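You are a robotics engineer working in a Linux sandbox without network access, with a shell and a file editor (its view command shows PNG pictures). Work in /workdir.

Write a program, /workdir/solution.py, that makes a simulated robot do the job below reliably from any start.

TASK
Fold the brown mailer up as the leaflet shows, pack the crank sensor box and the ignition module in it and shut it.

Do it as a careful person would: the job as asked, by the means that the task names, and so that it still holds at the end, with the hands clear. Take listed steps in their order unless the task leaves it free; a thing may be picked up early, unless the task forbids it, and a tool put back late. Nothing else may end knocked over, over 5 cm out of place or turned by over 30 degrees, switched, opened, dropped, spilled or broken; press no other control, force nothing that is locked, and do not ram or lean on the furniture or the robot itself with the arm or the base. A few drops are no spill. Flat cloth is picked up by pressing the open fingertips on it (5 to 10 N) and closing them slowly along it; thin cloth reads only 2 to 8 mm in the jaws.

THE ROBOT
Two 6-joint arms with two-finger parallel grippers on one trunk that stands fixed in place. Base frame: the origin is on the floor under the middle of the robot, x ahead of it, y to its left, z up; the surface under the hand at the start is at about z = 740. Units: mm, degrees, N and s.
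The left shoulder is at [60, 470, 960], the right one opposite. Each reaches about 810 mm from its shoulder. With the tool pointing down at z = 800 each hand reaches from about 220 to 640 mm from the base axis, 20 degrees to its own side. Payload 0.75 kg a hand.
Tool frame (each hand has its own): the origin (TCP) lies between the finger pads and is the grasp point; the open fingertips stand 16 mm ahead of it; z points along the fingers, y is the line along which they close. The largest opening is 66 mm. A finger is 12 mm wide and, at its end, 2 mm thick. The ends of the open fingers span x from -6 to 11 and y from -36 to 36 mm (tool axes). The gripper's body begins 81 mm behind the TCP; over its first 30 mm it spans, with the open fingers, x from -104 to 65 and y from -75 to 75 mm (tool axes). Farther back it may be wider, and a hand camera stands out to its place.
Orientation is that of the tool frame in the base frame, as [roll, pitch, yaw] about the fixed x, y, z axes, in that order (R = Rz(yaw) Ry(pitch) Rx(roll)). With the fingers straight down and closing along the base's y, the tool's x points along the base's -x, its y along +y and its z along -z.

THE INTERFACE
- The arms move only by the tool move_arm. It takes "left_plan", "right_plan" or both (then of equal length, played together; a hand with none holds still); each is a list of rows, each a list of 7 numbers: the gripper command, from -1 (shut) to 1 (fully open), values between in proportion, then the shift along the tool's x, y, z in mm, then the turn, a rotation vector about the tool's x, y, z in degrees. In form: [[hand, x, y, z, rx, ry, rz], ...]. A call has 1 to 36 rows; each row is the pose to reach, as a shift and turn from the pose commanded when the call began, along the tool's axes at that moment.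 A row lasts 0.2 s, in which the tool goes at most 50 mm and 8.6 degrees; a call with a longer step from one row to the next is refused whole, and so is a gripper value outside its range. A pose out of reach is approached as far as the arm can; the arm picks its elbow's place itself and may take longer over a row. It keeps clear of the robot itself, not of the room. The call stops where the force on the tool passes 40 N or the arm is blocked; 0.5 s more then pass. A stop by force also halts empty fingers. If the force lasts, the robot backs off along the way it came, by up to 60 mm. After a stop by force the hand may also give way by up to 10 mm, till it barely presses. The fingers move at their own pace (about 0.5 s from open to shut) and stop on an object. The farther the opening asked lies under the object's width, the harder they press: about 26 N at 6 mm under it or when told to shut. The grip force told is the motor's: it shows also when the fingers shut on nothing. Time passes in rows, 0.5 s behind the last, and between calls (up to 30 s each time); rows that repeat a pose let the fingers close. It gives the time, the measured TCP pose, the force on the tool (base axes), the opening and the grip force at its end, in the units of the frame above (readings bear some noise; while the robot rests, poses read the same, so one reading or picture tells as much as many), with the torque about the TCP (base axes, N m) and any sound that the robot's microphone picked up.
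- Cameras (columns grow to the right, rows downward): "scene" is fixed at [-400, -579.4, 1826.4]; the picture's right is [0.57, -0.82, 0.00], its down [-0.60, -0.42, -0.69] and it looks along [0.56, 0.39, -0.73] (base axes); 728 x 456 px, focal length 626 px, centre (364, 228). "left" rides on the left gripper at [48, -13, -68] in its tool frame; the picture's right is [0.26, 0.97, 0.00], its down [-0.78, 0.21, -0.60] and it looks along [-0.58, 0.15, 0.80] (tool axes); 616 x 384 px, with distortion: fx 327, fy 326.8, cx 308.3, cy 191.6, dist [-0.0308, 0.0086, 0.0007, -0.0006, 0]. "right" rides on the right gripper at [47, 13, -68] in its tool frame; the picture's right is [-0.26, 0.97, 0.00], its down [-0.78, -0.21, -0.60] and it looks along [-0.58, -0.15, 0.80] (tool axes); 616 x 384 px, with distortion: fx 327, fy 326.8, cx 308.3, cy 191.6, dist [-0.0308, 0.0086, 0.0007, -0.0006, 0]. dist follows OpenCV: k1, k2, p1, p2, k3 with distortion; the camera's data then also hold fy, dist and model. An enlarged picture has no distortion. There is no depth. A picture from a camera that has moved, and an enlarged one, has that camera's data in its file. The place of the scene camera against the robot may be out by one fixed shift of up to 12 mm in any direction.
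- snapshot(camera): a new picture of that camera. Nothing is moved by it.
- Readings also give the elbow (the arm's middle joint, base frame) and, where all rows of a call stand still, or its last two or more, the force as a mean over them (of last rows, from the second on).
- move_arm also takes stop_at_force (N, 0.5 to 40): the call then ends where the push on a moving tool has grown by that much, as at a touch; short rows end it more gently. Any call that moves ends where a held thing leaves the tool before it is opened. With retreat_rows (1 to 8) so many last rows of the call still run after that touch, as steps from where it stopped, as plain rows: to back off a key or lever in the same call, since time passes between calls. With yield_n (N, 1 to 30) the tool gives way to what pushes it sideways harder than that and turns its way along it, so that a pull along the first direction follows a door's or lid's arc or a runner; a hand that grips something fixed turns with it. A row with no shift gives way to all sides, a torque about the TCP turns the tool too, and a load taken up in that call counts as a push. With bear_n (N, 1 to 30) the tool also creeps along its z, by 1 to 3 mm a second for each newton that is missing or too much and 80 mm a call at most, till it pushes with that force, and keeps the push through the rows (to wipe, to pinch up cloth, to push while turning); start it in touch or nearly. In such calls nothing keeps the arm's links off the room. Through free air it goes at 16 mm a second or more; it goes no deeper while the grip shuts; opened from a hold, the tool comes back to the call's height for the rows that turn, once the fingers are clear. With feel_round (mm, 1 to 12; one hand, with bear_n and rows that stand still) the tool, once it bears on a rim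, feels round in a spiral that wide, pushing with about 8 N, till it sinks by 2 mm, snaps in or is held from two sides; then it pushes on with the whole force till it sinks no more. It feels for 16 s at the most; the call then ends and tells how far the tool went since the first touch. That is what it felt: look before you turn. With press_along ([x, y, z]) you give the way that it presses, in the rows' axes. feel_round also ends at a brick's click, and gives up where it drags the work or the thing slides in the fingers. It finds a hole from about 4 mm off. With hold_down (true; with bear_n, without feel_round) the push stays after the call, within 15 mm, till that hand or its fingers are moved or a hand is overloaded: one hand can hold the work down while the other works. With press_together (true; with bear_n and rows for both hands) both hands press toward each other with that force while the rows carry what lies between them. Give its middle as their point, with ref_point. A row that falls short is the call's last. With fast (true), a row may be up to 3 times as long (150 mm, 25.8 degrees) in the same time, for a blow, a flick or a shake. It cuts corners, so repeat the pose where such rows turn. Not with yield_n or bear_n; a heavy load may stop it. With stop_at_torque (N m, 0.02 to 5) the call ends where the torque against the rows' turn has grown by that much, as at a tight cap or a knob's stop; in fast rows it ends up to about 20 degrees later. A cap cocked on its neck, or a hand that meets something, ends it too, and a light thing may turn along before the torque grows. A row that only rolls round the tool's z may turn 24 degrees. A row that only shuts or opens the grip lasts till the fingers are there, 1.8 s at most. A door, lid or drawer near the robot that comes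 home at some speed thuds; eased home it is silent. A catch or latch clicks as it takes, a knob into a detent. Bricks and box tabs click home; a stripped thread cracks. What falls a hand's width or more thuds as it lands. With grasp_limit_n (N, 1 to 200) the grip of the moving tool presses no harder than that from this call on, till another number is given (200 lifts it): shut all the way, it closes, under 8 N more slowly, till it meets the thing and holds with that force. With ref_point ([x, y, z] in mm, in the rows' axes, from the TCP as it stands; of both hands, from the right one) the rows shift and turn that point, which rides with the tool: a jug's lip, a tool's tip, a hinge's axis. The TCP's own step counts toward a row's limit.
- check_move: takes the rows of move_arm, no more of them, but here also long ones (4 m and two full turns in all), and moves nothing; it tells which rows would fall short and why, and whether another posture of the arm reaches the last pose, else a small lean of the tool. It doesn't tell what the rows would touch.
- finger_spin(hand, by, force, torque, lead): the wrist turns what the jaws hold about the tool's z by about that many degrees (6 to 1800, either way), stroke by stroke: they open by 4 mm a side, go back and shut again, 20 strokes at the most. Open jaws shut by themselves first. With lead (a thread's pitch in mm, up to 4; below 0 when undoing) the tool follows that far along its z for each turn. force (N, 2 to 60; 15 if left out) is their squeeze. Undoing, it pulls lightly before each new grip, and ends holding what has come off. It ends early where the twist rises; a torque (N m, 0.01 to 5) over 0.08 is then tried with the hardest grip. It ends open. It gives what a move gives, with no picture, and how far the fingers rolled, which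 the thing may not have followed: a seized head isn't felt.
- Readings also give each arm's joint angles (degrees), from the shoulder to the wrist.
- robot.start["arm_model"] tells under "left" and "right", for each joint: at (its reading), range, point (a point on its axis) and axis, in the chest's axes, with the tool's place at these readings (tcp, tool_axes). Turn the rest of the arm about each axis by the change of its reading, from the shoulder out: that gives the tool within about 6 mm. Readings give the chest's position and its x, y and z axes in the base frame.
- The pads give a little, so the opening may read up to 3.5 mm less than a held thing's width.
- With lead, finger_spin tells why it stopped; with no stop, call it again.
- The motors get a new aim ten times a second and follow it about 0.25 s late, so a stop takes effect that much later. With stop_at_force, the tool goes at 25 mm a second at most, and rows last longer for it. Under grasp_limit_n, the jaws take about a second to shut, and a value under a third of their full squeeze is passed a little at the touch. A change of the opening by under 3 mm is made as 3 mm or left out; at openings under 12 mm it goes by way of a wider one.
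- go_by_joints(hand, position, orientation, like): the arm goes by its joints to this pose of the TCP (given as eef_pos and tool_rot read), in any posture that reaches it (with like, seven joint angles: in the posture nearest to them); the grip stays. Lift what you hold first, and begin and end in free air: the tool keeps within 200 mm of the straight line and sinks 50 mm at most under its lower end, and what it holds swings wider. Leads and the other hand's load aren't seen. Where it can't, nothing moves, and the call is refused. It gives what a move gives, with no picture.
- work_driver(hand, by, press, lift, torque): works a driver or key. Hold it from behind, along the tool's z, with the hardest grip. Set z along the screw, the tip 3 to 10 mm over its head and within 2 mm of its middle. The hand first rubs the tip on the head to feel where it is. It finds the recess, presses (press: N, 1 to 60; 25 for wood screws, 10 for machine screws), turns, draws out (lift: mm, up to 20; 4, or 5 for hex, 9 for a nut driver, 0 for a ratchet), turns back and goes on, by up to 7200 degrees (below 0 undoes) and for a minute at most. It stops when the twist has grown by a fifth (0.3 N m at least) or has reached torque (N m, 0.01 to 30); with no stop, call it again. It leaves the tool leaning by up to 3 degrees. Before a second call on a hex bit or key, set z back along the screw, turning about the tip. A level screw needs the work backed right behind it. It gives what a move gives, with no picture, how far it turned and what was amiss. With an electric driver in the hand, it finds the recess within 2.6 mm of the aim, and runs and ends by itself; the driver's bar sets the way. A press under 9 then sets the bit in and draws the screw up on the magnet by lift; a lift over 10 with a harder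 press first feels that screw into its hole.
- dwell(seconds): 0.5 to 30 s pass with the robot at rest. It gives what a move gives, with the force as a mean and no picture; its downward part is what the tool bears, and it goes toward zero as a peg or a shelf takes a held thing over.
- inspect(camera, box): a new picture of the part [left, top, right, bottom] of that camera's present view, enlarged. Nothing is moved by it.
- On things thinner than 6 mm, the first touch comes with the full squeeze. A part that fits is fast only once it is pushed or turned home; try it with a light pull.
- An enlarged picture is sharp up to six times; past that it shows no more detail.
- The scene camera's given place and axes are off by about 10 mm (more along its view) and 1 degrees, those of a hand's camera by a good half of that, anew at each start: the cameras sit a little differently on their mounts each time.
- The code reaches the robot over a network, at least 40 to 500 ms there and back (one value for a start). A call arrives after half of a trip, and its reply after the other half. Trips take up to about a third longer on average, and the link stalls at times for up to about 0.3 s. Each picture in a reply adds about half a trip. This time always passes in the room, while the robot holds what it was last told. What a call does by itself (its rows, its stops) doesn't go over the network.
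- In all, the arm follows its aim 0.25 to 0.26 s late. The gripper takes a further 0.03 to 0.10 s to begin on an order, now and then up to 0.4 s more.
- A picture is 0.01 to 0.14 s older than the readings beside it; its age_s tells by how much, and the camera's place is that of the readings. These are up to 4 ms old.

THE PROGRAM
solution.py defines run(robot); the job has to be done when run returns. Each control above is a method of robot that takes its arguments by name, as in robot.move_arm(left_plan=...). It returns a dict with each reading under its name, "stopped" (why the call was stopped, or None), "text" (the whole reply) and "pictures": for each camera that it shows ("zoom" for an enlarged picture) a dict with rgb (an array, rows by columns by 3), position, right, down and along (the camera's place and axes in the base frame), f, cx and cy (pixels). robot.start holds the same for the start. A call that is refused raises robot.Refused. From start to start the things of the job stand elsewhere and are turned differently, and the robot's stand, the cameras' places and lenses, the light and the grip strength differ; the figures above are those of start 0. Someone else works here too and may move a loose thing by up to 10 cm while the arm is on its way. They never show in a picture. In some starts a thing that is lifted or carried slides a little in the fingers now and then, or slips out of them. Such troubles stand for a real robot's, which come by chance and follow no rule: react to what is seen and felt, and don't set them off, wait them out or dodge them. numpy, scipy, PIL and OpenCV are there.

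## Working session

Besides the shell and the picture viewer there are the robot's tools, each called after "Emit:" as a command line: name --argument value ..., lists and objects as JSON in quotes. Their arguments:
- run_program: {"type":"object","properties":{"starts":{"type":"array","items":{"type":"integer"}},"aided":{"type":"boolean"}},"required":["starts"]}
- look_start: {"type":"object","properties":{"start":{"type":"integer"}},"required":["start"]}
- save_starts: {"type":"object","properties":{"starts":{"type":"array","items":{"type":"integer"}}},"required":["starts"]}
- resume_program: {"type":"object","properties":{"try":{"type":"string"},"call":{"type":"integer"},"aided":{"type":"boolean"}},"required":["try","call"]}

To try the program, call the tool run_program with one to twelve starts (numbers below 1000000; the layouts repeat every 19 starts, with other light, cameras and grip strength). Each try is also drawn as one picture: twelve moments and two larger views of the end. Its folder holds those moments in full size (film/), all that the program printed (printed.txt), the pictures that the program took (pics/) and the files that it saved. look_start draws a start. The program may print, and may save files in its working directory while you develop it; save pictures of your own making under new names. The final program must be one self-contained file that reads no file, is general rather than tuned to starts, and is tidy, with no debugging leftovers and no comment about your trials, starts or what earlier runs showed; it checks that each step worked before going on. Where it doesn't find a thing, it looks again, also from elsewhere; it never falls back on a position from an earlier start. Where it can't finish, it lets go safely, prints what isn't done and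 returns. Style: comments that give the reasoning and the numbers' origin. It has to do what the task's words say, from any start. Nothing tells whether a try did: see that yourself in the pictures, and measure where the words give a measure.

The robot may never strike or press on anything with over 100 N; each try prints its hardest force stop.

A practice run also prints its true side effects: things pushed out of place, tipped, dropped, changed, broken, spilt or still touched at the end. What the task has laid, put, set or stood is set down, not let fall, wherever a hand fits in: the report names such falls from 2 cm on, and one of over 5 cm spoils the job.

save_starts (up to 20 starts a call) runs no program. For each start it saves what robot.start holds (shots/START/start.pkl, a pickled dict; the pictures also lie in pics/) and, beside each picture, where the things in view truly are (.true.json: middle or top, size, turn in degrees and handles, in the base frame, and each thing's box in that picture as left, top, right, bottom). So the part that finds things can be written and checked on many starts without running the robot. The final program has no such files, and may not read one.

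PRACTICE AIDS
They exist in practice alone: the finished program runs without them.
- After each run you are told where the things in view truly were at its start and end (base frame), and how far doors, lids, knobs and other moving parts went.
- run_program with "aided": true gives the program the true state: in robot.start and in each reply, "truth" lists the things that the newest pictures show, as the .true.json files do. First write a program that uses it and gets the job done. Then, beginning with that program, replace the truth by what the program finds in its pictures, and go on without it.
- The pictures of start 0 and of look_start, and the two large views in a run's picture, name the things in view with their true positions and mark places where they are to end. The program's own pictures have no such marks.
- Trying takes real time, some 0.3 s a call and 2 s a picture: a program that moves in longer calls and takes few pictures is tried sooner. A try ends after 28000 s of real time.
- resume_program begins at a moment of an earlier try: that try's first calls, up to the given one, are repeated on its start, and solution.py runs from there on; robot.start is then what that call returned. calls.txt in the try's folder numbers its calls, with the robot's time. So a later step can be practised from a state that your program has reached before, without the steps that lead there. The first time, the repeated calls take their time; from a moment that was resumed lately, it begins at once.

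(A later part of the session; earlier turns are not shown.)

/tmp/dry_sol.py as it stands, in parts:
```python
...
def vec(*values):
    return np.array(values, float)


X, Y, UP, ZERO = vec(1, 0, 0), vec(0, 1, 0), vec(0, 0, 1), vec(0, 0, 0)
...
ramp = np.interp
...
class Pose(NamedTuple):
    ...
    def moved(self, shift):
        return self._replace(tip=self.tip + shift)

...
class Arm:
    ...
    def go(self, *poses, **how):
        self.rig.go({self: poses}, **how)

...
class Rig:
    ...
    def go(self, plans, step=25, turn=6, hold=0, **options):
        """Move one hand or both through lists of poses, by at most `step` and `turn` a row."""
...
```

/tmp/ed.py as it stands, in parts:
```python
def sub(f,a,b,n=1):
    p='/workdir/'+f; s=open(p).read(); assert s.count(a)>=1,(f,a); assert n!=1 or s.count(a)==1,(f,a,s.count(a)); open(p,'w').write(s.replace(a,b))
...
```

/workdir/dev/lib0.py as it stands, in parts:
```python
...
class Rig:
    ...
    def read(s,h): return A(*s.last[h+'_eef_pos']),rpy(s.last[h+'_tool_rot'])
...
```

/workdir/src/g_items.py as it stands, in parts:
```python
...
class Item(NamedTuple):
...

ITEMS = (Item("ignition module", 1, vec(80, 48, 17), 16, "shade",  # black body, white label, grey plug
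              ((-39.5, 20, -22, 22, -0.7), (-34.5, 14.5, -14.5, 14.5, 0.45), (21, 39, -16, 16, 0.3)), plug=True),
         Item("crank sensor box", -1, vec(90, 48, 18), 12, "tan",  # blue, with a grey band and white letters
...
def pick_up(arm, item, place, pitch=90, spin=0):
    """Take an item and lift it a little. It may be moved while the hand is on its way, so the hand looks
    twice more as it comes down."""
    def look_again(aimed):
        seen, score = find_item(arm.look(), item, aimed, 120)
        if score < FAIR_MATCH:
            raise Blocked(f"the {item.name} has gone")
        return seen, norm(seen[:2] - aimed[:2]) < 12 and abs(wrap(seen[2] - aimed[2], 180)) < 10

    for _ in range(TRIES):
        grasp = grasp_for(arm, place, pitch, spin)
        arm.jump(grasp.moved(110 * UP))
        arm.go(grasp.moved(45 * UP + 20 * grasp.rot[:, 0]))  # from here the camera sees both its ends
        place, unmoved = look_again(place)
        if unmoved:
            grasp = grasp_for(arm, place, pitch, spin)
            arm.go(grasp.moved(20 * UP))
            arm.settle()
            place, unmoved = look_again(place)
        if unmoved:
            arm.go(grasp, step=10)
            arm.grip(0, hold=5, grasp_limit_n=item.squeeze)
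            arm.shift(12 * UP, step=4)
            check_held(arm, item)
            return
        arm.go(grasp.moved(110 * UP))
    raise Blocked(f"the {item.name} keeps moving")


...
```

```bash
cd /workdir && cat src/a_base.py src/b_rig.py
```

```text
"""Fold a roll-end mailer, pack the crank sensor box and the ignition module, and shut it.

The leaflet's order is kept: front and back wall, ears, side walls (rolled in till their tabs click),
then packing, tuck flap and wings, and the lid. One hand holds the card down while the other folds.
A crease springs back by about two fifths, so whatever has to stand by itself is bent well past its
place. The arms are first calibrated against the flat blank; after that the hand cameras measure the
mailer's place and its fold angles between the steps, and a step that fell short is done again.

Units are mm, degrees, N and s. Most poses are given in the mailer's frame: origin on the table under
the middle of its floor, x toward the lid, y to the left, z up. "side" is +1 for left, -1 for right.
"""
import re
from functools import partial
from typing import NamedTuple

import cv2
import numpy as np
from scipy.ndimage import map_coordinates
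from scipy.optimize import least_squares
from scipy.spatial.transform import Rotation

TABLE = 740.0  # height of the table top, from the robot's description
SIDES = (1, -1)
TRIES = 3  # for each step


class Failed(Exception):
    """A step could not be done."""


class Blocked(Failed):
    """A hand met something or could not reach; the step may be tried again."""


class Refused(Blocked):
    """The robot refused a call, and nothing has moved."""


# ---------------------------------------------------------------------------------------- geometry

def vec(*values):
    return np.array(values, float)


X, Y, UP, ZERO = vec(1, 0, 0), vec(0, 1, 0), vec(0, 0, 1), vec(0, 0, 0)
norm = np.linalg.norm
ramp = np.interp


def sin_cos(angle):
    return np.sin(np.radians(angle)), np.cos(np.radians(angle))


def atan(y, x):
    return np.degrees(np.arctan2(y, x))


def wrap(angle, period=360):
    return (angle + period / 2) % period - period / 2


def rx(angle):
    s, c = sin_cos(angle)
    return np.array([[1, 0, 0], [0, c, -s], [0, s, c]])


def ry(angle):
    s, c = sin_cos(angle)
    return np.array([[c, 0, s], [0, 1, 0], [-s, 0, c]])


def rz(angle):
    s, c = sin_cos(angle)
    return np.array([[c, -s, 0], [s, c, 0], [0, 0, 1]])


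def from_rotvec(turn):
    return cv2.Rodrigues(np.radians(turn))[0]


def to_rotvec(rot):
    return Rotation.from_matrix(rot).as_rotvec(degrees=True)


def about(centre, rot, point):
    return centre + rot @ (point - centre)


def aim(heading, pitch, spin=0):
    """Tool axes with the fingers heading that way, `pitch` below level. Without spin the jaws close
    sideways and the camera hangs underneath."""
    return rz(heading) @ ry(pitch + 90) @ rz(spin)


class Pose(NamedTuple):
    """The point between the fingertips, the tool's axes, the jaws' gap and the force that the hand is
    to exert. None keeps the present value."""
    tip: np.ndarray = None
    rot: np.ndarray = None
    gap: float = None
    push: np.ndarray = None

    def moved(self, shift):
        return self._replace(tip=self.tip + shift)

    def pushing(self, force):
        return self._replace(push=force)

    def finger(self, toward):
        """The tip of the finger that lies on the `toward` side."""
        jaw = self.rot[:, 1]
        return self.tip + jaw * np.sign(jaw @ toward) * (self.gap / 2 + 0.3)


def finger_at(point, rot, gap, toward, push=None):
    """The pose that puts the tip of the finger on the `toward` side at `point`."""
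    return Pose(point - Pose(ZERO, rot, gap).finger(toward), rot, gap, push)


def blend(a, b, share):
    return Pose(a.tip + share * (b.tip - a.tip), a.rot @ from_rotvec(share * to_rotvec(a.rot.T @ b.rot)),
                a.gap + share * (b.gap - a.gap), a.push + share * (b.push - a.push))


def steps_between(a, b, step, turn):
    return max(1, int(np.ceil(max(norm(b.tip - a.tip) / step, norm(to_rotvec(a.rot.T @ b.rot)) / turn))))


# -------------------------------------------------------------------------------------- kinematics
# Links and joint ranges are those of robot.start["arm_model"]; its fixed third joint is left out.

LOWEST = vec(-175, -104, 2, -175, -105, -175)
HIGHEST = vec(175, 70, 178, 175, 126, 175)
UPPER_ARM, FOREARM, HAND = vec(60, 0, 300), 300.0, 199.7
FLANGE = ry(90)
TIP = vec(3.3, 0, 16)  # middle of the fingertips' end edges, in the tool frame
OPEN = 66.0


def shoulder(side):
    return vec(60, 470 * side, 960)


def chain(side, q):
    """TCP, tool axes, and each joint's place and axis."""
    yawed = rz(-side * q[0])
    upper = yawed @ ry(q[1])
    fore = upper @ ry(q[2] - 90)
    rolled = fore @ rx(-side * q[3])
    bent = rolled @ ry(q[4])
    base = shoulder(side)
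    elbow = base + upper @ UPPER_ARM
    wrist = elbow + FOREARM * fore[:, 0]
    places = np.array([base, base, elbow, wrist, wrist, wrist])
    axes = np.array([-side * UP, yawed[:, 1], yawed[:, 1], -side * fore[:, 0], rolled[:, 1], -side * bent[:, 0]])
    return wrist + HAND * bent[:, 0], bent @ rx(-side * q[5]) @ FLANGE, places, axes


def solve_joints(side, tcp, rot, near=None):
    """The postures that give a tool pose: the usual one and that with the wrist flipped, or only the one
    nearer to `near`."""
    wrist = tcp - HAND * rot[:, 2] - shoulder(side)
    span, upper = norm(wrist), norm(UPPER_ARM)
    if span > upper + FOREARM - 0.5:
        return []
    crank = atan(UPPER_ARM[0], UPPER_ARM[2])
    at_shoulder = np.degrees(np.arccos((upper ** 2 + span ** 2 - FOREARM ** 2) / (2 * upper * span)))
    at_elbow = np.degrees(np.arccos((upper ** 2 + FOREARM ** 2 - span ** 2) / (2 * upper * FOREARM)))
    yaw = atan(wrist[1], wrist[0])
    lean, bend = atan(norm(wrist[:2]), wrist[2]) - at_shoulder - crank, 180 - at_elbow + crank
    m = (rz(yaw) @ ry(lean + bend - 90)).T @ rot @ FLANGE.T
    roll, pitch, spin = atan(m[1, 0], -m[2, 0]), atan(norm(m[1:, 0]), m[0, 0]), atan(m[0, 1], m[0, 2])
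    postures = [vec(-side * yaw, lean, bend, -side * wrap(roll + flip), sign * pitch, -side * wrap(spin + flip))
                for flip, sign in ((0, 1), (180, -1))]
    return postures if near is None else [min(postures, key=lambda q: np.abs(q - near).sum())]


def joint_torques(side, q, push):
    """N m at each joint from the arm's own weight, and from a force exerted at the fingertips."""
    tcp, rot, places, axes = chain(side, q)

    def moments(point, force):
        return (np.cross(point - places, force) * axes).sum(1) / 1000

    links = ((0.8, (places[1] + places[2]) / 2 + 30 * UP, 2), (0.7, (places[2] + places[3]) / 2, 3),
             (0.85, places[3] + rot @ vec(-10, 0, 85), 6))  # kg, centre, number of joints that carry it
    weight = sum(moments(centre, -9.81 * kg * UP) * (np.arange(6) < carried) for kg, centre, carried in links)
    return weight, moments(tcp + rot @ TIP, push)


# ------------------------------------------------------------------------------------------ motion
# The servos act as springs with friction, so each command is led by what the joint will give way.
# The figures are fitted to the difference between commanded and read joint angles.

SAG = vec(0, 0.16, 0.16, 1.0, 0.5, 0)  # degrees per N m of the arm's weight
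SOFTNESS = vec(0.5, 0.2, 0.22, 1.25, 0.6, 2.0)  # degrees per N m of a push
FRICTION = vec(0.26, 0.6, 0.4, 0.1, 0.1, 0.35)  # degrees by which a moving joint trails
SPARE_RANGE = vec(0, 0, 0, 25, 0, 10)  # degrees that the rolling joints keep in hand where a move begins
MAX_ROWS, ROW_STEP, ROW_TURN = 36, 49, 8.5  # just inside move_arm's limits


class Arm:
    """One arm. Its methods take and give poses in the mailer's frame; `goal` is in the base frame."""

    def __init__(self, rig, side):
        self.rig, self.side = rig, side
        self.name = "left" if side > 0 else "right"
        self.errors = np.zeros(12)  # joint offsets, then shift and turn of the camera on its mount
        self.cast = np.ones(3)  # the colour in which its camera shows grey
        tcp, rot = self.read_tool()
        position, axes = camera_pose(rig.reply["pictures"][self.name])
        self.mount = rot.T @ (position - tcp), rot.T @ axes
        self.goal = Pose(gap=self.gap)
        self.trail = []  # the way that the hand came since its last jump
        self.hold = None  # the function by which it is holding the card down
        self.take_over(1.0)

    @property
    def other(self):
        return self.rig.arms[-self.side]

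    @property
    def gap(self):
        return self.rig.reply[self.name + "_gripper_width"]

    @property
    def aimed(self):
        return self.rig.mailer.to_local(self.goal)

    @property
    def actual(self):
        return self.rig.mailer.to_local(self.true_pose(self.read_joints()))

    def read_tool(self):
        reply = self.rig.reply
        return (vec(*reply[self.name + "_eef_pos"]),
                Rotation.from_euler("xyz", reply[self.name + "_tool_rot"], degrees=True).as_matrix())

    def read_joints(self, tool=None):
        """The tool's pose is read more finely than the joints, so these are solved from it."""
        rough = np.delete(vec(*self.rig.reply[self.name + "_joint angles"]), 2)
        return (solve_joints(self.side, *(tool or self.read_tool()), rough) or [rough])[0]

    def true_pose(self, q):
        tcp, rot = chain(self.side, q + self.errors[:6])[:2]
        return Pose(tcp + rot @ TIP, rot, self.gap, ZERO)

    def joints_for(self, pose, near=None):
        """What the motors must read for a pose in the base frame; None if the arm cannot take it."""
        spare = SPARE_RANGE if near is None else 0
        for q in solve_joints(self.side, pose.tip - pose.rot @ TIP, pose.rot, near):
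            if np.all((LOWEST + spare < q) & (q < HIGHEST - spare)):
                return q - self.errors[:6]
        return None

    def reaches(self, pose):
        return self.joints_for(self.rig.mailer.to_base(pose)) is not None

    def take_over(self, sagged):
        """Carry on from where the arm is; `sagged` is the share of its sag that it has gone through."""
        self.q = self.read_joints()
        self.goal = self.true_pose(self.q)._replace(gap=self.goal.gap)
        self.lead, self.trim, self.windup = np.zeros(6), np.zeros(6), np.zeros(6)
        weight = joint_torques(self.side, self.q, ZERO)[0]
        self.command = Pose(*chain(self.side, self.q - sagged * SAG * weight)[:2], self.goal.gap, ZERO)

    def command_for(self, pose):
        """Advance the servo model to this pose, and give the TCP command that brings the hand there."""
        q = self.joints_for(pose, self.q)
        weight, load = joint_torques(self.side, q, pose.push)
        travel, windup = q - self.q, SOFTNESS * load
        # Friction opposes the motion, or the growing push in a joint that stands still.
        urge = travel + (windup - self.windup) * np.exp(-np.abs(travel) / 0.1)
        self.lead = np.clip(self.lead + 4 * urge, -FRICTION, FRICTION)
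        self.q, self.windup, self.goal = q, windup, pose
        return Pose(*chain(self.side, q - SAG * weight + self.lead + windup + self.trim)[:2], pose.gap, ZERO)

    def jump(self, pose):
        """Go through free air by the joints; the jaws stay as they are."""
        q = self.joints_for(self.rig.mailer.to_base(pose))
        if q is None:
            raise Blocked(f"the {self.name} hand cannot reach")
        try:
            self.turn_joints(q)
        except Refused:  # the swing is too wide for one call
            for between in np.linspace(self.q, q, 4)[1:]:
                self.turn_joints(between)

    def turn_joints(self, q):
        tcp, rot = chain(self.side, q - SAG * joint_torques(self.side, q, ZERO)[0])[:2]
        self.rig.call("go_by_joints", hand=self.name, position=tcp.tolist(), like=np.insert(q, 2, 0).tolist(),
                      orientation=Rotation.from_matrix(rot).as_euler("xyz", degrees=True).tolist())
        if self.rig.reply["stopped"]:
            self.rig.recover([self])
            self.trail = []
            raise Blocked(f"the {self.name} hand was stopped on its way")
        self.goal = self.true_pose(q)._replace(gap=self.goal.gap)
        self.q = self.read_joints(chain(self.side, q)[:2])  # in the posture that the arm has really taken
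        self.command, self.trail = Pose(tcp, rot, self.goal.gap, ZERO), [self.goal]
        self.lead = np.clip(self.q - self.read_joints(), -FRICTION, FRICTION)
        self.trim, self.windup = np.zeros(6), np.zeros(6)

    def go(self, *poses, **how):
        self.rig.go({self: poses}, **how)

    def shift(self, by, **how):
        self.go(Pose(self.aimed.tip + by), **how)

    def grip(self, gap, hold=2, **how):
        """The jaws run ahead of the arm, so where that matters they get a call of their own."""
        self.go(Pose(gap=gap), hold=hold, **how)

    def settle(self, tolerance=1.0):
        """In free air: take out what the servo model missed."""
        for _ in range(3):
            if norm(self.actual.tip - self.aimed.tip) < tolerance:
                return
            miss = self.q - self.read_joints()
            off = np.abs(miss) > vec(0.05, 0.05, 0.07, 0.15, 0.15, 0.5)  # each about 0.5 mm at the tips
            already_led = np.sign(miss) * self.lead > 0.9 * FRICTION
            self.trim = np.clip(self.trim + 0.8 * miss * off * already_led, -1, 1)
            self.lead = np.where(off, np.sign(miss) * FRICTION, self.lead)
            self.go(Pose(), hold=1)

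    def retrace(self):
        """Back out the way that the hand came, which is known to be free."""
        way = [self.rig.mailer.to_local(pose.pushing(ZERO)) for pose in self.trail[::-1]]
        if way:
            self.go(*way)
            self.trail = self.trail[:1]

    def look(self):
        picture = self.rig.call("snapshot", camera=self.name)["pictures"][self.name]
        return View(self, picture)


class Rig:
    """Both arms, the latest readings and what is known of the mailer."""

    def __init__(self, robot):
        self.robot, self.reply = robot, robot.start
        self.mailer = Mailer()
        self.arms = {side: Arm(self, side) for side in SIDES}
        self.left, self.right = self.arms[1], self.arms[-1]
        self.clicks = 0
        self.room = None  # how far ahead the table is known to be free: the leaflet stands beyond the flat blank

    def call(self, control, **arguments):
        try:
            reply = getattr(self.robot, control)(**arguments)
        except self.robot.Refused as refusal:
            raise Refused(f"{control} was refused: {refusal}") from None
        if "left_eef_pos" in reply:
            self.reply = reply
        self.clicks += str(reply.get("heard", "")).count("click")
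        dev_call(self, control, arguments, reply)  #DEV
        return reply

    def wait(self, seconds):
        self.call("dwell", seconds=seconds)

    def go(self, plans, step=25, turn=6, hold=0, **options):
        """Move one hand or both through lists of poses, by at most `step` and `turn` a row."""
        paths = {arm: [arm.goal] for arm in plans}
        corners = {arm: [] for arm in plans}
        for poses in zip(*plans.values()):
            for arm, pose in zip(plans, poses):
                given = self.mailer.to_base(pose)
                corners[arm].append(Pose(*(old if new is None else new for new, old in zip(given, paths[arm][-1]))))
            count = max(steps_between(paths[arm][-1], corners[arm][-1], step, turn) for arm in plans)
            for arm, path in paths.items():
                path += [blend(path[-1], corners[arm][-1], (i + 1) / count) for i in range(count)]
        for arm, path in paths.items():
            q = arm.q
            for pose in path[1:]:
                q = arm.joints_for(pose, q)
                if q is None:
                    raise Blocked(f"the {arm.name} hand cannot reach")
        self.follow({arm: path[1:] + path[-1:] * hold for arm, path in paths.items()}, options)

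    def follow(self, paths, options):
        arms = list(paths)
        ahead = list(zip(*paths.values()))
        while ahead:
            rows, ends = {arm: [] for arm in arms}, []
            for poses in ahead:
                targets = {arm: arm.command_for(pose) for arm, pose in zip(arms, poses)}
                starts = {arm: (rows[arm] or [arm.command])[-1] for arm in arms}
                count = max(steps_between(starts[arm], targets[arm], ROW_STEP, ROW_TURN) for arm in arms)
                for arm in arms:
                    rows[arm] += [blend(starts[arm], targets[arm], (i + 1) / count) for i in range(count)]
                ends.append(len(rows[arms[0]]))
                if ends[-1] > MAX_ROWS - 6 or any(norm(to_rotvec(arm.command.rot.T @ targets[arm].rot)) > 150
                                                  for arm in arms):
                    break
            plans = {}
            for arm in arms:
                tcp, rot = arm.command[:2]
                plans[arm.name + "_plan"] = [
                    [float(np.clip(2 * row.gap / OPEN - 1, -1, 1)), *(rot.T @ (row.tip - tcp)).tolist(),
                     *to_rotvec(rot.T @ row.rot).tolist()] for row in rows[arm]]
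            stopped = self.call("move_arm", **plans, **options)["stopped"]
            row = re.search(r"row (\d+)", stopped or "")
            done = int(np.searchsorted(ends, int(row.group(1)))) if row else len(ends)
            for index, arm in enumerate(arms):
                arm.command = rows[arm][-1]
                arm.trail += [poses[index] for poses in ahead[:done]]
            ahead = ahead[done:]
            if stopped:
                self.recover(arms)
                # Card that springs out from between the jaws counts as a lost load, but does no harm.
                if "held thing" not in stopped:
                    raise Blocked(stopped)

    def recover(self, moving):
        """A stop cancels both hands' commands, so a hand that was holding the card must press again."""
        pushes = {arm: arm.goal.push for arm in self.arms.values()}
        for arm, push in pushes.items():
            arm.take_over(0.0 if push.any() else 0.5)
        for arm, push in pushes.items():
            if arm not in moving and push.any():
                self.follow({arm: [arm.goal.pushing(push / 2), arm.goal.pushing(push)]}, {})
```

```bash
cd /workdir && cp -r src dev/src_056b && python3 - <<'E'
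exec(open('dev/ed.py').read())
sub('src/g_items.py','''ITEMS = (Item("ignition module", 1, vec(80, 48, 17), 16, "shade",  # black body, white label, grey plug
              ((-39.5, 20, -22, 22, -0.7), (-34.5, 14.5, -14.5, 14.5, 0.45), (21, 39, -16, 16, 0.3)), plug=True),''',
'''ITEMS = (Item("ignition module", 1, vec(80, 48, 17), 16, "shade",  # black body, white label, two lines, grey plug
              ((-39.5, 20, -22, 22, -0.7), (-34.5, 14.5, -14.5, 14.5, 0.45), (-32, 13, -10, -4.5, 0),
               (-30, 10, 1.5, 7, 0), (21, 39, -16, 16, 0.3)), plug=True),''')
sub('src/g_items.py','''        arm.go(grasp.moved(45 * UP + 20 * grasp.rot[:, 0]))  # from here the camera sees both its ends
''','''        arm.go(grasp.moved(45 * UP + ramp(pitch, (76, 90), (20, 40)) * grasp.rot[:, 0]))  # to see both its ends
''')
E
python3 build.py && python3 dev/dry2.py 12 fast=1 | tail -5; cat src/c_mailer.py src/e_survey.py
```

```text
CREASE THE FRONT WALL | r fin/table 4@12:130
RAISE THE BACK WALL | r fin/table 4@12:148
RAISE THE RIGHT SIDE | HANDS r.tip 15@12:311
RAISE THE LEFT SIDE | HANDS r.rail 15@12:358
FOLD THE TUCK FLAP | HANDS r.rail 24@12:448 | HANDS r.cam 23@12:448


# ------------------------------------------------------------------------------------- the mailer
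# Its cut was measured in calibrated pictures of the flat blank. Corners are (x, y) while it lies flat.

CARD = 3.0  # thickness
PRESSED_CARD = 2.5  # the height read where a fingertip pad presses on it with 12 N
FRONT_HINGE, BACK_HINGE = vec(-54, 0, 1.5), vec(54, 0, 1.5)
EAR_HINGE_Y, WING_HINGE_Y, SIDE_HINGE_Y = 89.8, 82.0, 93.3
RIM = 64.5  # height of the creases along the top of the walls
LID_HINGE, LID_LENGTH = vec(54, 0, RIM), 104.6


class Panel(NamedTuple):
    parent: object
    hinge: np.ndarray  # a point on its crease
    out: np.ndarray  # from the crease toward its free edge
    corners: np.ndarray


def cut_panels():
    def mirrored(half):
        return half + [(x, -y) for x, y in half[::-1]]

    def panel(parent, hinge, out, corners, scale=(1, 1)):
        return Panel(parent, hinge, out, np.array(corners, float) * scale)

    panels = {
        "floor": panel(None, ZERO, X, mirrored([(-54, 93.3), (54, 93.3)])),
        "front": panel("floor", -54 * X, -X, mirrored([(-54, 89.8), (-117, 89.8), (-117, 10), (-110, 7), (-107, 1)])),
        "back": panel("floor", 54 * X, X, mirrored([(54, 89.8), (117, 89.8)])),
        "lid": panel("back", 117 * X, X, mirrored([(117, 82), (221.6, 82)])),
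        "tuck": panel("lid", 221.6 * X, X, mirrored([(221.6, 77.5), (259, 77.5), (268, 75), (275, 68), (277.6, 59)]))}
    ear = [(57, 89.8), (115.3, 89.8), (114, 115), (100, 139), (61, 139), (57, 135)]
    wing = [(120, 82), (214, 82), (197, 135.5), (165, 135.5), (147, 123), (132, 109), (124, 97)]
    outer = [(-55.4, 93.3), (55.4, 93.3), (55.4, 156.3), (-55.4, 156.3)]
    top = [(-51.5, 156.3), (51.5, 156.3), (51.5, 162.9), (-51.5, 162.9)]
    inner = [(51.5, 162.9), (48.7, 223.3), (39, 223.3), (36.5, 226.5), (20, 226.5), (17.5, 223.3)]
    inner += [(-x, y) for x, y in inner[::-1]]
    for side in SIDES:
        out = side * Y
        panels["front ear", side] = panel("front", EAR_HINGE_Y * out, out, ear, (-1, side))
        panels["back ear", side] = panel("back", EAR_HINGE_Y * out, out, ear, (1, side))
        panels["wing", side] = panel("lid", WING_HINGE_Y * out, out, wing, (1, side))
        panels["outer", side] = panel("floor", SIDE_HINGE_Y * out, out, outer, (1, side))
        panels["top", side] = panel(("outer", side), 156.3 * out, out, top, (1, side))
        panels["inner", side] = panel(("top", side), 162.9 * out, out, inner, (1, side))
    return panels


PANELS = cut_panels()


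def map_panels():
    cells = np.full((600, 600), -1, np.int8)
    for index, panel in enumerate(PANELS.values()):
        cv2.fillPoly(cells, [np.int32(np.round(panel.corners[:, ::-1] + 300))], index)
    return cells


PANEL_MAP = map_panels()


def panel_at(points):
    """The number of the panel at each point of the flat blank; -1 beside it."""
    cells = np.int32(np.clip(points + 300.5, 0, 599))
    return PANEL_MAP[cells[..., 0], cells[..., 1]]


class Edges(NamedTuple):
    """Samples along all panels' edges in the flat blank."""
    points: np.ndarray
    normals: np.ndarray  # outward
    panels: np.ndarray
    creases: np.ndarray  # the panel whose crease a sample lies on; -1 on a cut


def sample_edges(spacing=4.0):
    names, samples = list(PANELS), []
    for index, (name, panel) in enumerate(PANELS.items()):
        turning = np.sign(cv2.contourArea(panel.corners.astype(np.float32), True))
        for a, b in zip(panel.corners, np.roll(panel.corners, -1, 0)):
            length = norm(b - a)
            along = vec(*(b - a), 0) / length
            normal, count = turning * np.cross(along, UP), int((length - 4) / spacing)
            for i in range(count):  # corners are rounded: keep 2 mm off them
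                point = vec(*a, 0) + along * (2 + (i + 0.5) / count * (length - 4))
                beyond = int(panel_at(point + 3 * normal))
                joined = beyond >= 0 and (names[beyond] == panel.parent or PANELS[names[beyond]].parent == name)
                samples.append((point, normal, index, max(index, beyond) if joined else -1))
    return Edges(*map(np.array, zip(*samples)))


EDGES = sample_edges()
ON_OUTLINE = panel_at(EDGES.points + 4 * EDGES.normals) < 0
OUTLINE = EDGES.points[ON_OUTLINE] + CARD * UP, EDGES.normals[ON_OUTLINE]


class Mailer:
    """Where the mailer stands, and how far each panel is folded."""

    def __init__(self):
        self.place = vec(0, 0, 0)  # x, y and yaw in the base frame
        self.angles = dict.fromkeys(PANELS, 0.0)
        self.locked = set()  # panels that can no longer turn

    def lock(self, angles):
        self.angles.update(angles)
        self.locked.update(angles)

    @property
    def origin(self):
        return vec(*self.place[:2], TABLE)

    @property
    def axes(self):
        return rz(self.place[2])

    def state(self, changed=()):
        """The place and all angles in one vector, with some angles changed."""
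        return vec(*self.place, *{**self.angles, **dict(changed)}.values())

    def distance(self, place):
        """How far the corners of its floor are from where they would be at another place, at most."""
        return norm(self.place[:2] - place[:2]) + 108 * abs(np.radians(self.place[2] - place[2]))

    def outline(self):
        """Points round the blank as it lies flat, in the base frame."""
        return self.origin + OUTLINE[0] @ self.axes.T

    def to_base(self, pose):
        tip, rot, gap, push = pose
        axes = self.axes
        return Pose(None if tip is None else self.origin + axes @ tip, None if rot is None else axes @ rot, gap,
                    None if push is None else axes @ push)

    def to_local(self, pose):
        back = self.axes.T
        return Pose(back @ (pose.tip - self.origin), back @ pose.rot, pose.gap,
                    None if pose.push is None else back @ pose.push)


# ------------------------------------------------------------------------------------- calibration

SIGHT = vec(-0.33, 0, 0.94)  # tool axes: through the jaws, in the part of the picture that they leave free
# Heading, pitch, spin and distance of the left hand's views; the right hand's are mirrored. They were picked
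# so that together they pin down all six joint offsets.
CALIBRATION_VIEWS = ((-90, 90, 0, 380), (-10, 60, 0, 320), (10, 50, 90, 300), (-20, 50, -150, 320),
                     (-110, 60, 30, 240), (-110, 60, -60, 280), (-100, 30, -150, 300), (-110, 30, 150, 260))


def stand_aside(arm):
    arm.jump(arm.rig.mailer.to_local(Pose(vec(300, arm.side * 430, TABLE + 250), aim(0, 90))))


def viewpoint(arm, target, heading, pitch, spin, distance):
    """The pose from which the camera sees a point of the base frame."""
    rot = aim(arm.side * heading, pitch, arm.side * spin)
    return arm.rig.mailer.to_local(Pose(target + rot @ (TIP - arm.mount[0] - distance * SIGHT), rot))


def sight_blank(view, reach, yaws):
    """The flat blank's rough place in this view, and the fine fit; None if it is not there."""
    mailer = view.arm.rig.mailer
    place, share = spot_blank(view, mailer.place, reach, yaws)
    fit = fit_blank(view, place) if share > 0.25 else None
    return fit and (place, fit)


def touch_blank(arm):
    """The joint angles at which the fingertips stand on the card: pictures leave the height least certain."""
    spot = drag_way(arm, ZERO, 0)[0]
    bear_down(arm, 12, spot.moved(70 * UP)._replace(gap=0), spot)
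    q = arm.read_joints()
    arm.go(Pose(push=ZERO), spot.moved(70 * UP)._replace(gap=OPEN))
    return q


def calibrate(rig):
    """The readings are off by several degrees, which is some 20 mm at the fingertips. The blank, with its
    known outline, serves as a calibration plate for both arms at once."""
    mailer = rig.mailer
    mailer.place = vec(320, 0, 0)  # the middle of the space that both arms reach
    for arm in rig.arms.values():
        stand_aside(arm)
    for arm in rig.arms.values():
        arm.jump(viewpoint(arm, mailer.origin + vec(30, arm.side * 150, 0), *CALIBRATION_VIEWS[0]))
        balance_white(arm)
        stand_aside(arm)
    for _ in range(TRIES):
        sightings, touches = [], []
        for arm in rig.arms.values():
            for angles in CALIBRATION_VIEWS:
                pose = viewpoint(arm, mailer.origin + vec(30, arm.side * 30, 0), *angles)
                if not arm.reaches(pose):
                    continue
                arm.jump(pose)
                view = arm.look()
                search = (60, mailer.place[2] + np.arange(-9, 10, 3)) if sightings else (240, np.arange(-60, 61, 3))
                found = sight_blank(view, *search)
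                if found:
                    if not sightings:
                        mailer.place = found[0]
                    sightings.append((view, found[1]))
                    adjust(rig, sightings, touches)
            if sum(view.arm is arm for view, _ in sightings) >= len(CALIBRATION_VIEWS) - 2:
                touches.append((arm.side, touch_blank(arm)))
            stand_aside(arm)
        if len(touches) == 2 and adjust(rig, sightings, touches) < 8:  # else the blank was moved meanwhile
            rig.room = mailer.outline()[:, 0].max()
            dev_calibrated(rig, adjust(rig, sightings, touches))  #DEV
            return
    raise Failed("the flat blank could not be measured")


# ------------------------------------------------------------------------------ following the folds
# The hinged model is fitted to the edges in a picture. Its state is the place, then each panel's angle.

def panel_frames(state):
    """For each panel, the rotation and shift that take its flat points into the base frame."""
    frames = {"floor": (rz(state[2]), vec(*state[:2], TABLE + CARD / 2))}
    for (name, panel), angle in zip(PANELS.items(), state[3:]):
        if panel.parent:
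            rot, shift = frames[panel.parent]
            fold = from_rotvec(vec(panel.out[1], -panel.out[0], 0) * angle)
            frames[name] = rot @ fold, shift + rot @ (panel.hinge - fold @ panel.hinge)
    return map(np.array, zip(*frames.values()))


def edge_points(state):
    rots, shifts = panel_frames(state)
    return np.einsum("nij,nj->ni", rots[EDGES.panels], EDGES.points) + shifts[EDGES.panels]


def first_hit(state, eye, points):
    """How far behind each point the ray from the eye through it first meets a panel."""
    rots, shifts = panel_frames(state)
    ranges = norm(points - eye, axis=1)
    starts = np.einsum("pji,pj->pi", rots, eye - shifts)[:, None]
    rays = (points - eye) / ranges[:, None] @ rots
    far = -starts[..., 2] / np.where(np.abs(rays[..., 2]) < 1e-6, 1e-6, rays[..., 2])
    hit = panel_at(starts[..., :2] + far[..., None] * rays[..., :2]) == np.arange(len(PANELS))[:, None]
    return np.where(hit & (far > 0), far, np.inf).min(0) - ranges


class Contours:
    """The samples of the panels' edges that face a camera and stand out against something farther away."""

    def __init__(self, view, state):
        self.view, camera = view, view.camera()
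        points, rots = edge_points(state), next(panel_frames(state))[EDGES.panels]
        out, face, rays = np.einsum("nij,nj->ni", rots, EDGES.normals), rots[..., 2], points - camera[0]
        along = np.cross(out, face)
        aside = np.cross(along, rays)
        aside *= (np.sign((aside * out).sum(1)) / (norm(aside, axis=1) + 1e-9))[:, None]
        behind = first_hit(state, camera[0], points + 3.5 * aside)
        keep = ((first_hit(state, camera[0], points - 2 * aside) > -8) & (behind > 10) & (rays @ camera[1][:, 2] > 30)
                & ((EDGES.creases < 0) | (np.abs(state[3:][EDGES.creases]) > 45)))
        self.indices, self.points, self.aside = np.flatnonzero(keep), points[keep], aside[keep]
        self.on_card = np.isfinite(behind[keep])
        self.pixels, self.across = view.edge_normals(camera, self.points, along[keep], self.aside)
        # The card's two faces end this many pixels off its middle plane; a cut that is turned away shows one.
        ends = view.project(camera, self.points + CARD / 2 * face[keep])
        self.outer = np.abs(((ends - self.pixels) * self.across).sum(1))
        self.inner = self.outer * np.sign((out * rays).sum(1))[keep]

    def evidence(self, steps):
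        """How much the picture looks like an edge of card at `steps` pixels across each sample, from 0 to 1;
        -0.5 where the card is missing, and NaN where an arm hides it."""
        view = self.view

        def at(offsets):
            return self.pixels[:, None] + (steps + offsets[:, None])[..., None] * self.across[:, None]

        def contrast(offsets):
            before, after = at(offsets - 0.8), at(offsets + 0.8)
            shade, tan = (sample(image, before) - sample(image, after) for image in (view.shade, view.tan))
            return np.hypot(shade, 2 * tan)

        strength = (contrast(self.inner) + contrast(self.outer)) / 2
        inside, outside = sample(view.card, at(self.inner - 2.2)), sample(view.card, at(self.outer + 2.2))
        likeness = strength / (strength + 0.15) * np.where((outside > 0) == self.on_card[:, None], 1, 0.6)
        return np.where((inside == 0) | (outside == 0), np.nan, np.where(inside > 0, likeness, -0.5))


def agreement(view, state, slack=1):
    """What the samples in sight say for a state, with edges allowed `slack` pixels off, and their number."""
    evidence = Contours(view, state).evidence(np.arange(-slack, slack + 0.1))
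    clear = ~np.isnan(evidence).all(1)
    return (np.nanmax(evidence[clear], 1) - 0.35).sum(), clear.sum()


def scan_place(view, state, reach, turn):
    """The state with the place that best has card just inside its silhouette and none just outside."""
    edges = Contours(view, state)
    probes = np.vstack([edges.points - 5 * edges.aside, (edges.points + 5 * edges.aside)[~edges.on_card]])[::2]
    signs = np.r_[np.ones(len(edges.points)), -np.ones((~edges.on_card).sum())][::2]
    middle, offsets = vec(*state[:2], 0), np.arange(-reach, reach + 1, 6)
    shifts = np.array([(x, y, 0) for x in offsets for y in offsets])
    best = (-np.inf,)
    for yaw in np.arange(-turn, turn + 1, 4):
        turned = middle + (probes - middle) @ rz(yaw).T
        scores = sample(view.card, view.project(view.camera(), turned + shifts[:, None])) @ signs
        best = max(best, (scores.max(), *shifts[scores.argmax(), :2], yaw))
    return np.r_[state[:3] + best[1:], state[3:]]


def scan_angle(view, state, index, angles):
    options = [np.r_[state[:index], angle, state[index + 1:]] for angle in angles]
    return max(options, key=lambda option: agreement(view, option, 2)[0] - 0.02 * abs(option[index] - state[index]))


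def refine(view, state, spread):
    """Pull the model onto the edges near it; `spread` tells how far each number of the state may be off."""
    camera, first = view.camera(), state
    for reach in (6, 4, 2.5, 2):  # pixels searched across the edge
        edges, steps = Contours(view, state), np.arange(-reach, reach + 0.1, 0.5)
        offsets, strength = strongest(np.nan_to_num(edges.evidence(steps)), steps)
        good = strength > 0.4
        across = edges.across[good]
        seen = edges.pixels[good] + offsets[good, None] * across

        def miss(change):
            return ((view.project(camera, edge_points(state + change)[edges.indices[good]]) - seen) * across).sum(1)

        for _ in range(2):
            state = state + robust_step(miss, state - first, spread, max(0.8, reach / 3))[0]
    return state


def fit_mailer(view, hoped):
    """The state that the picture shows, and how well it does so. `hoped` gives the angles of the panels
    that were worked on if all went well; the others have stayed nearly as they were."""
    mailer = view.arm.rig.mailer
    hoped = {name: angle for name, angle in hoped.items() if name not in mailer.locked}
    before, after = mailer.state(), mailer.state(hoped)
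    loose = [3 + list(PANELS).index(name) for name in hoped]
    still = [abs(angle) < 0.1 or name in mailer.locked for name, angle in mailer.angles.items()]  # untouched, or held
    spread = np.r_[6, 6, 2, np.where(still, 0.01, 2)]
    is_loose = np.isin(np.arange(len(before)), loose)

    def fit_from(state):
        state = refine(view, state, np.where(is_loose, 0.01, spread))
        for index in loose:
            low, high = sorted((before[index], after[index]))
            state = scan_angle(view, state, index, np.arange(low - 16, high + 17, 4))
        state = refine(view, state, np.where(is_loose, 5, spread))
        return *agreement(view, state), state

    starts = [after, before] if hoped else [before]
    best = max(map(fit_from, starts), key=lambda fit: fit[0])
    if best[0] < 0.17 * (best[1] + 25):  # poor: it may have been moved, by up to 10 cm
        best = max(best, *(fit_from(scan_place(view, state, 114, 32)) for state in starts), key=lambda fit: fit[0])
    return best[2], best[0] / (best[1] + 25)


def lookout(arm, heading=-90, height=210):
    """Where a free hand waits: clear of the lid and the other hand, with the mailer in view between its fingers."""
    angles = arm.rig.mailer.angles
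    pitch = 76 if angles["inner", arm.side] > 60 else 84
    if angles["lid"] > 75:  # only a low view tells a lid that is home from one that is nearly so
        pitch, height = 44, height - 50
    return Pose(vec(-10, arm.side * 215, height), aim(heading * arm.side, pitch))


def survey(arm, hoped=()):
    """Measure the mailer's place and angles, and tell how far its corners have moved."""
    mailer = arm.rig.mailer
    before = mailer.place
    for heading, height in ((-90, 210), (-90, 270), (-70, 230), (-105, 250)):
        pose = lookout(arm, heading, height)
        if not arm.reaches(pose):
            continue
        arm.jump(pose)
        if arm.gap < OPEN - 3:
            arm.grip(OPEN, hold=1)
        view = arm.look()
        state, quality = fit_mailer(view, dict(hoped))
        dev_survey(view, hoped, state, quality)  #DEV
        if quality > 0.1:  # true fits reach 0.2 to 0.3, false ones stay near 0
            aimed, mailer.place, mailer.angles = mailer.place, state[:3], dict(zip(PANELS, state[3:]))
            if mailer.distance(aimed) < 25:  # else look once more, from the proper place
                return mailer.distance(before)
    raise Failed("the mailer could not be made out")
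```

Emit:
run_program --starts '[2,6,8,11,15,16,17,18,0,1,3,4]' --aided true

```text
start 2: the program ran to its end; ended at 654 s after 373 calls; force stops 0; side effects: none; picture: runs/057_start2/film.png
truly, at the start (base frame, mm): brown mailer middle [271.0, -79.0, 741.0], turned -88.0 degrees; crank sensor box middle [283.0, -494.0, 749.0], turned -94.0 degrees; brown mailer inside top [275.0, -79.0, 743.0], turned -88.0 degrees; ignition module middle [341.0, 280.0, 748.0], turned 78.0 degrees; brown mailer left back ear middle [352.0, 37.0, 741.0], turned to 0.0 degrees (shut 90.0, open 0.0); brown mailer left wall top middle [266.0, 81.0, 741.0], turned to 0.0 degrees (shut 90.0, open 0.0); brown mailer left outer wall middle [267.0, 46.0, 741.0], turned to -0.0 degrees (shut 90.0, open 0.0); brown mailer left inner wall middle [265.0, 115.0, 741.0], turned to 0.0 degrees (shut 90.0, open 0.0); brown mailer left lid wing middle [437.0, 31.0, 741.0], turned to 0.0 degrees (shut 90.0, open 0.0); brown mailer back wall middle [356.0, -76.0, 741.0], turned to -0.0 degrees (shut 90.0, open 0.0); brown mailer left front ear middle [183.0, 32.0, 741.0], turned to -0.0 degrees (shut 90.0, open 0.0); brown mailer lid middle [440.0, -74.0, 741.0], turned to -0.0 degrees (shut 90.0, open 0.0); brown mailer right lid wing middle [443.0, -179.0, 741.0], turned to 0.0 degrees (shut 90.0, open 0.0); brown mailer right back ear middle [358.0, -190.0, 741.0], turned to 0.0 degrees (shut 90.0, open 0.0); brown mailer right inner wall middle [276.0, -273.0, 741.0], turned to 0.0 degrees (shut 90.0, open 0.0); brown mailer front wall middle [186.0, -81.0, 741.0], turned to 0.0 degrees (shut 90.0, open 0.0)
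truly, at the end (base frame, mm): brown mailer middle [400.0, -2.0, 741.0], turned -91.0 degrees; crank sensor box middle [537.0, -366.0, 749.0], turned -15.0 degrees; brown mailer inside top [404.0, -2.0, 743.0], turned -91.0 degrees; ignition module middle [542.0, 364.0, 748.0], turned -165.0 degrees; brown mailer right lid wing middle [457.0, -108.0, 857.0], turned to -0.3 degrees (shut 90.0, open 0.0); brown mailer left lid wing middle [461.0, 102.0, 857.0], turned to 0.1 degrees (shut 90.0, open 0.0); brown mailer right inner wall middle [396.0, -196.0, 742.0], turned to 0.9 degrees (shut 90.0, open 0.0); brown mailer left inner wall middle [403.0, 192.0, 742.0], turned to 0.1 degrees (shut 90.0, open 0.0); brown mailer right wall top middle [397.0, -162.0, 742.0], turned to -1.1 degrees (shut 90.0, open 0.0); brown mailer right front ear middle [366.0, -90.0, 773.0], turned to 91.8 degrees (shut 90.0, open 0.0); brown mailer tuck flap middle [463.0, -3.0, 937.0], turned to -0.9 degrees (shut 90.0, open 0.0); brown mailer left front ear middle [370.0, 89.0, 773.0], turned to 88.1 degrees (shut 90.0, open 0.0); brown mailer right back ear middle [430.0, -92.0, 773.0], turned to 89.9 degrees (shut 90.0, open 0.0); brown mailer left wall top middle [403.0, 158.0, 742.0], turned to 0.4 degrees (shut 90.0, open 0.0); brown mailer left back ear middle [433.0, 87.0, 773.0], turned to 91.2 degrees (shut 90.0, open 0.0); brown mailer right outer wall middle [398.0, -127.0, 742.0], turned to 0.3 degrees (shut 90.0, open 0.0)
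truly, parts that move: brown mailer left back ear turns from 90 (shut) to 0 (open) degrees: 0 at the start, -35.8 to 157.3 on the way, 91.2 at the end; brown mailer left wall top turns from 90 (shut) to 0 (open) degrees: 0 at the start, -0.1 to 1.7 on the way, 0.4 at the end; brown mailer left outer wall turns from 90 (shut) to 0 (open) degrees: -0 at the start, -0.4 to 0.8 on the way, 0 at the end; brown mailer left inner wall turns from 90 (shut) to 0 (open) degrees: 0 at the start, 0 to 0.2 on the way, 0.1 at the end; brown mailer left lid wing turns from 90 (shut) to 0 (open) degrees: 0 at the start, 0 to 0.1 on the way, 0.1 at the end; brown mailer back wall turns from 90 (shut) to 0 (open) degrees: -0 at the start, -0 to 150.3 on the way, 87.7 at the end; brown mailer left front ear turns from 90 (shut) to 0 (open) degrees: -0 at the start, -21.9 to 156.6 on the way, 88.1 at the end; brown mailer lid turns from 90 (shut) to 0 (open) degrees: -0 at the start, -1.3 to 7.5 on the way, -0.4 at the end
Stopped: could not curl the right side. Not done: roll in the side walls, pack the goods, fold the tuck flap and the wings, shut the lid

start 6: the program ran to its end; ended at 1360 s after 640 calls; force stops 0; side effects: none; picture: runs/057_start6/film.png
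truly, at the start (base frame, mm): brown mailer middle [293.0, 96.0, 741.0], turned -64.0 degrees; crank sensor box middle [520.0, -202.0, 749.0], turned -31.0 degrees; brown mailer inside top [297.0, 98.0, 743.0], turned -64.0 degrees; ignition module middle [289.0, 438.0, 748.0], turned -126.0 degrees; brown mailer left lid wing middle [400.0, 265.0, 741.0], turned to 0.0 degrees (shut 90.0, open 0.0); brown mailer right outer wall middle [348.0, -16.0, 741.0], turned to -0.0 degrees (shut 90.0, open 0.0); brown mailer right wall top middle [363.0, -48.0, 741.0], turned to 0.0 degrees (shut 90.0, open 0.0); brown mailer right inner wall middle [378.0, -79.0, 741.0], turned to 0.0 degrees (shut 90.0, open 0.0); brown mailer right back ear middle [419.0, 30.0, 741.0], turned to 0.0 degrees (shut 90.0, open 0.0); brown mailer right front ear middle [267.0, -43.0, 741.0], turned to -0.0 degrees (shut 90.0, open 0.0); brown mailer left back ear middle [319.0, 235.0, 741.0], turned to 0.0 degrees (shut 90.0, open 0.0); brown mailer tuck flap middle [518.0, 205.0, 741.0], turned to -0.0 degrees (shut 90.0, open 0.0); brown mailer back wall middle [371.0, 133.0, 741.0], turned to -0.0 degrees (shut 90.0, open 0.0); brown mailer front wall middle [217.0, 59.0, 741.0], turned to 0.0 degrees (shut 90.0, open 0.0); brown mailer lid middle [446.0, 170.0, 741.0], turned to -0.0 degrees (shut 90.0, open 0.0); brown mailer right lid wing middle [492.0, 75.0, 741.0], turned to 0.0 degrees (shut 90.0, open 0.0)
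truly, at the end (base frame, mm): brown mailer middle [343.0, -11.0, 741.0], turned -84.0 degrees; crank sensor box middle [353.0, -42.0, 752.0], turned 8.0 degrees; ignition module middle [346.0, 25.0, 751.0], turned -176.0 degrees; brown mailer right wall top middle [353.0, -101.0, 805.0], turned to 88.7 degrees (shut 90.0, open 0.0); brown mailer left wall top middle [334.0, 78.0, 805.0], turned to 88.8 degrees (shut 90.0, open 0.0); brown mailer right outer wall middle [353.0, -104.0, 773.0], turned to 89.6 degrees (shut 90.0, open 0.0); brown mailer left outer wall middle [334.0, 82.0, 773.0], turned to 89.6 degrees (shut 90.0, open 0.0); brown mailer right lid wing middle [353.0, -93.0, 779.0], turned to 89.1 degrees (shut 90.0, open 0.0); brown mailer right inner wall middle [352.0, -97.0, 774.0], turned to 90.7 degrees (shut 90.0, open 0.0); brown mailer left lid wing middle [336.0, 71.0, 779.0], turned to 89.1 degrees (shut 90.0, open 0.0); brown mailer left inner wall middle [334.0, 75.0, 774.0], turned to 90.5 degrees (shut 90.0, open 0.0); brown mailer lid middle [344.0, -11.0, 802.0], turned to 91.5 degrees (shut 90.0, open 0.0); brown mailer tuck flap middle [292.0, -17.0, 772.0], turned to 88.1 degrees (shut 90.0, open 0.0); brown mailer front wall middle [289.0, -17.0, 773.0], turned to 89.3 degrees (shut 90.0, open 0.0); brown mailer back wall middle [397.0, -6.0, 773.0], turned to 91.1 degrees (shut 90.0, open 0.0)
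truly, parts that move: brown mailer left lid wing turns from 90 (shut) to 0 (open) degrees: 0 at the start, 0 to 147.7 on the way, 89.1 at the end; brown mailer right outer wall turns from 90 (shut) to 0 (open) degrees: -0 at the start, -0 to 90.5 on the way, 89.6 at the end; brown mailer right wall top turns from 90 (shut) to 0 (open) degrees: 0 at the start, -0.2 to 98.6 on the way, 88.7 at the end; brown mailer right inner wall turns from 90 (shut) to 0 (open) degrees: 0 at the start, 0 to 110.6 on the way, 90.7 at the end; brown mailer right back ear turns from 90 (shut) to 0 (open) degrees: 0 at the start, -47.6 to 156.9 on the way, 89.5 at the end; brown mailer right front ear turns from 90 (shut) to 0 (open) degrees: -0 at the start, -24.4 to 158 on the way, 89.5 at the end; brown mailer left back ear turns from 90 (shut) to 0 (open) degrees: 0 at the start, -47.6 to 158.6 on the way, 89.5 at the end; brown mailer tuck flap turns from 90 (shut) to 0 (open) degrees: -0 at the start, -0.2 to 125.6 on the way, 88.1 at the end
The mailer is folded, packed and shut.

start 8: the program ran to its end; ended at 1048 s after 609 calls; force stops 0; side effects: none; picture: runs/057_start8/film.png
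truly, at the start (base frame, mm): brown mailer middle [344.0, 110.0, 741.0], turned -126.0 degrees; crank sensor box middle [400.0, -240.0, 749.0], turned 130.0 degrees; brown mailer inside top [347.0, 108.0, 743.0], turned -126.0 degrees; ignition module middle [366.0, 478.0, 748.0], turned -14.0 degrees; brown mailer right wall top middle [250.0, -20.0, 741.0], turned to 0.0 degrees (shut 90.0, open 0.0); brown mailer right outer wall middle [271.0, 8.0, 741.0], turned to -0.0 degrees (shut 90.0, open 0.0); brown mailer right inner wall middle [230.0, -48.0, 741.0], turned to 0.0 degrees (shut 90.0, open 0.0); brown mailer right back ear middle [346.0, -32.0, 741.0], turned to 0.0 degrees (shut 90.0, open 0.0); brown mailer left front ear middle [342.0, 251.0, 741.0], turned to -0.0 degrees (shut 90.0, open 0.0); brown mailer right front ear middle [209.0, 67.0, 741.0], turned to -0.0 degrees (shut 90.0, open 0.0); brown mailer right lid wing middle [420.0, -74.0, 741.0], turned to 0.0 degrees (shut 90.0, open 0.0); brown mailer left inner wall middle [457.0, 268.0, 741.0], turned to 0.0 degrees (shut 90.0, open 0.0); brown mailer left wall top middle [437.0, 240.0, 741.0], turned to 0.0 degrees (shut 90.0, open 0.0); brown mailer back wall middle [413.0, 60.0, 741.0], turned to -0.0 degrees (shut 90.0, open 0.0); brown mailer left outer wall middle [417.0, 211.0, 741.0], turned to -0.0 degrees (shut 90.0, open 0.0); brown mailer front wall middle [274.0, 160.0, 741.0], turned to 0.0 degrees (shut 90.0, open 0.0)
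truly, at the end (base frame, mm): brown mailer middle [418.0, 1.0, 741.0], turned -91.0 degrees; crank sensor box middle [415.0, -27.0, 752.0], turned 179.0 degrees; brown mailer inside top [422.0, 1.0, 743.0], turned -91.0 degrees; ignition module middle [423.0, 30.0, 751.0], turned -3.0 degrees; brown mailer left wall top middle [419.0, 91.0, 805.0], turned to 88.6 degrees (shut 90.0, open 0.0); brown mailer right wall top middle [416.0, -89.0, 805.0], turned to 88.7 degrees (shut 90.0, open 0.0); brown mailer left outer wall middle [419.0, 94.0, 773.0], turned to 89.6 degrees (shut 90.0, open 0.0); brown mailer left lid wing middle [420.0, 83.0, 779.0], turned to 89.1 degrees (shut 90.0, open 0.0); brown mailer left inner wall middle [419.0, 87.0, 774.0], turned to 90.8 degrees (shut 90.0, open 0.0); brown mailer right outer wall middle [416.0, -93.0, 773.0], turned to 89.6 degrees (shut 90.0, open 0.0); brown mailer right lid wing middle [418.0, -82.0, 779.0], turned to 89.1 degrees (shut 90.0, open 0.0); brown mailer right inner wall middle [416.0, -86.0, 774.0], turned to 90.7 degrees (shut 90.0, open 0.0); brown mailer right back ear middle [446.0, -90.0, 771.0], turned to 89.5 degrees (shut 90.0, open 0.0); brown mailer lid middle [418.0, 1.0, 802.0], turned to 91.3 degrees (shut 90.0, open 0.0); brown mailer tuck flap middle [366.0, 2.0, 772.0], turned to 88.3 degrees (shut 90.0, open 0.0); brown mailer front wall middle [363.0, 2.0, 773.0], turned to 89.2 degrees (shut 90.0, open 0.0)
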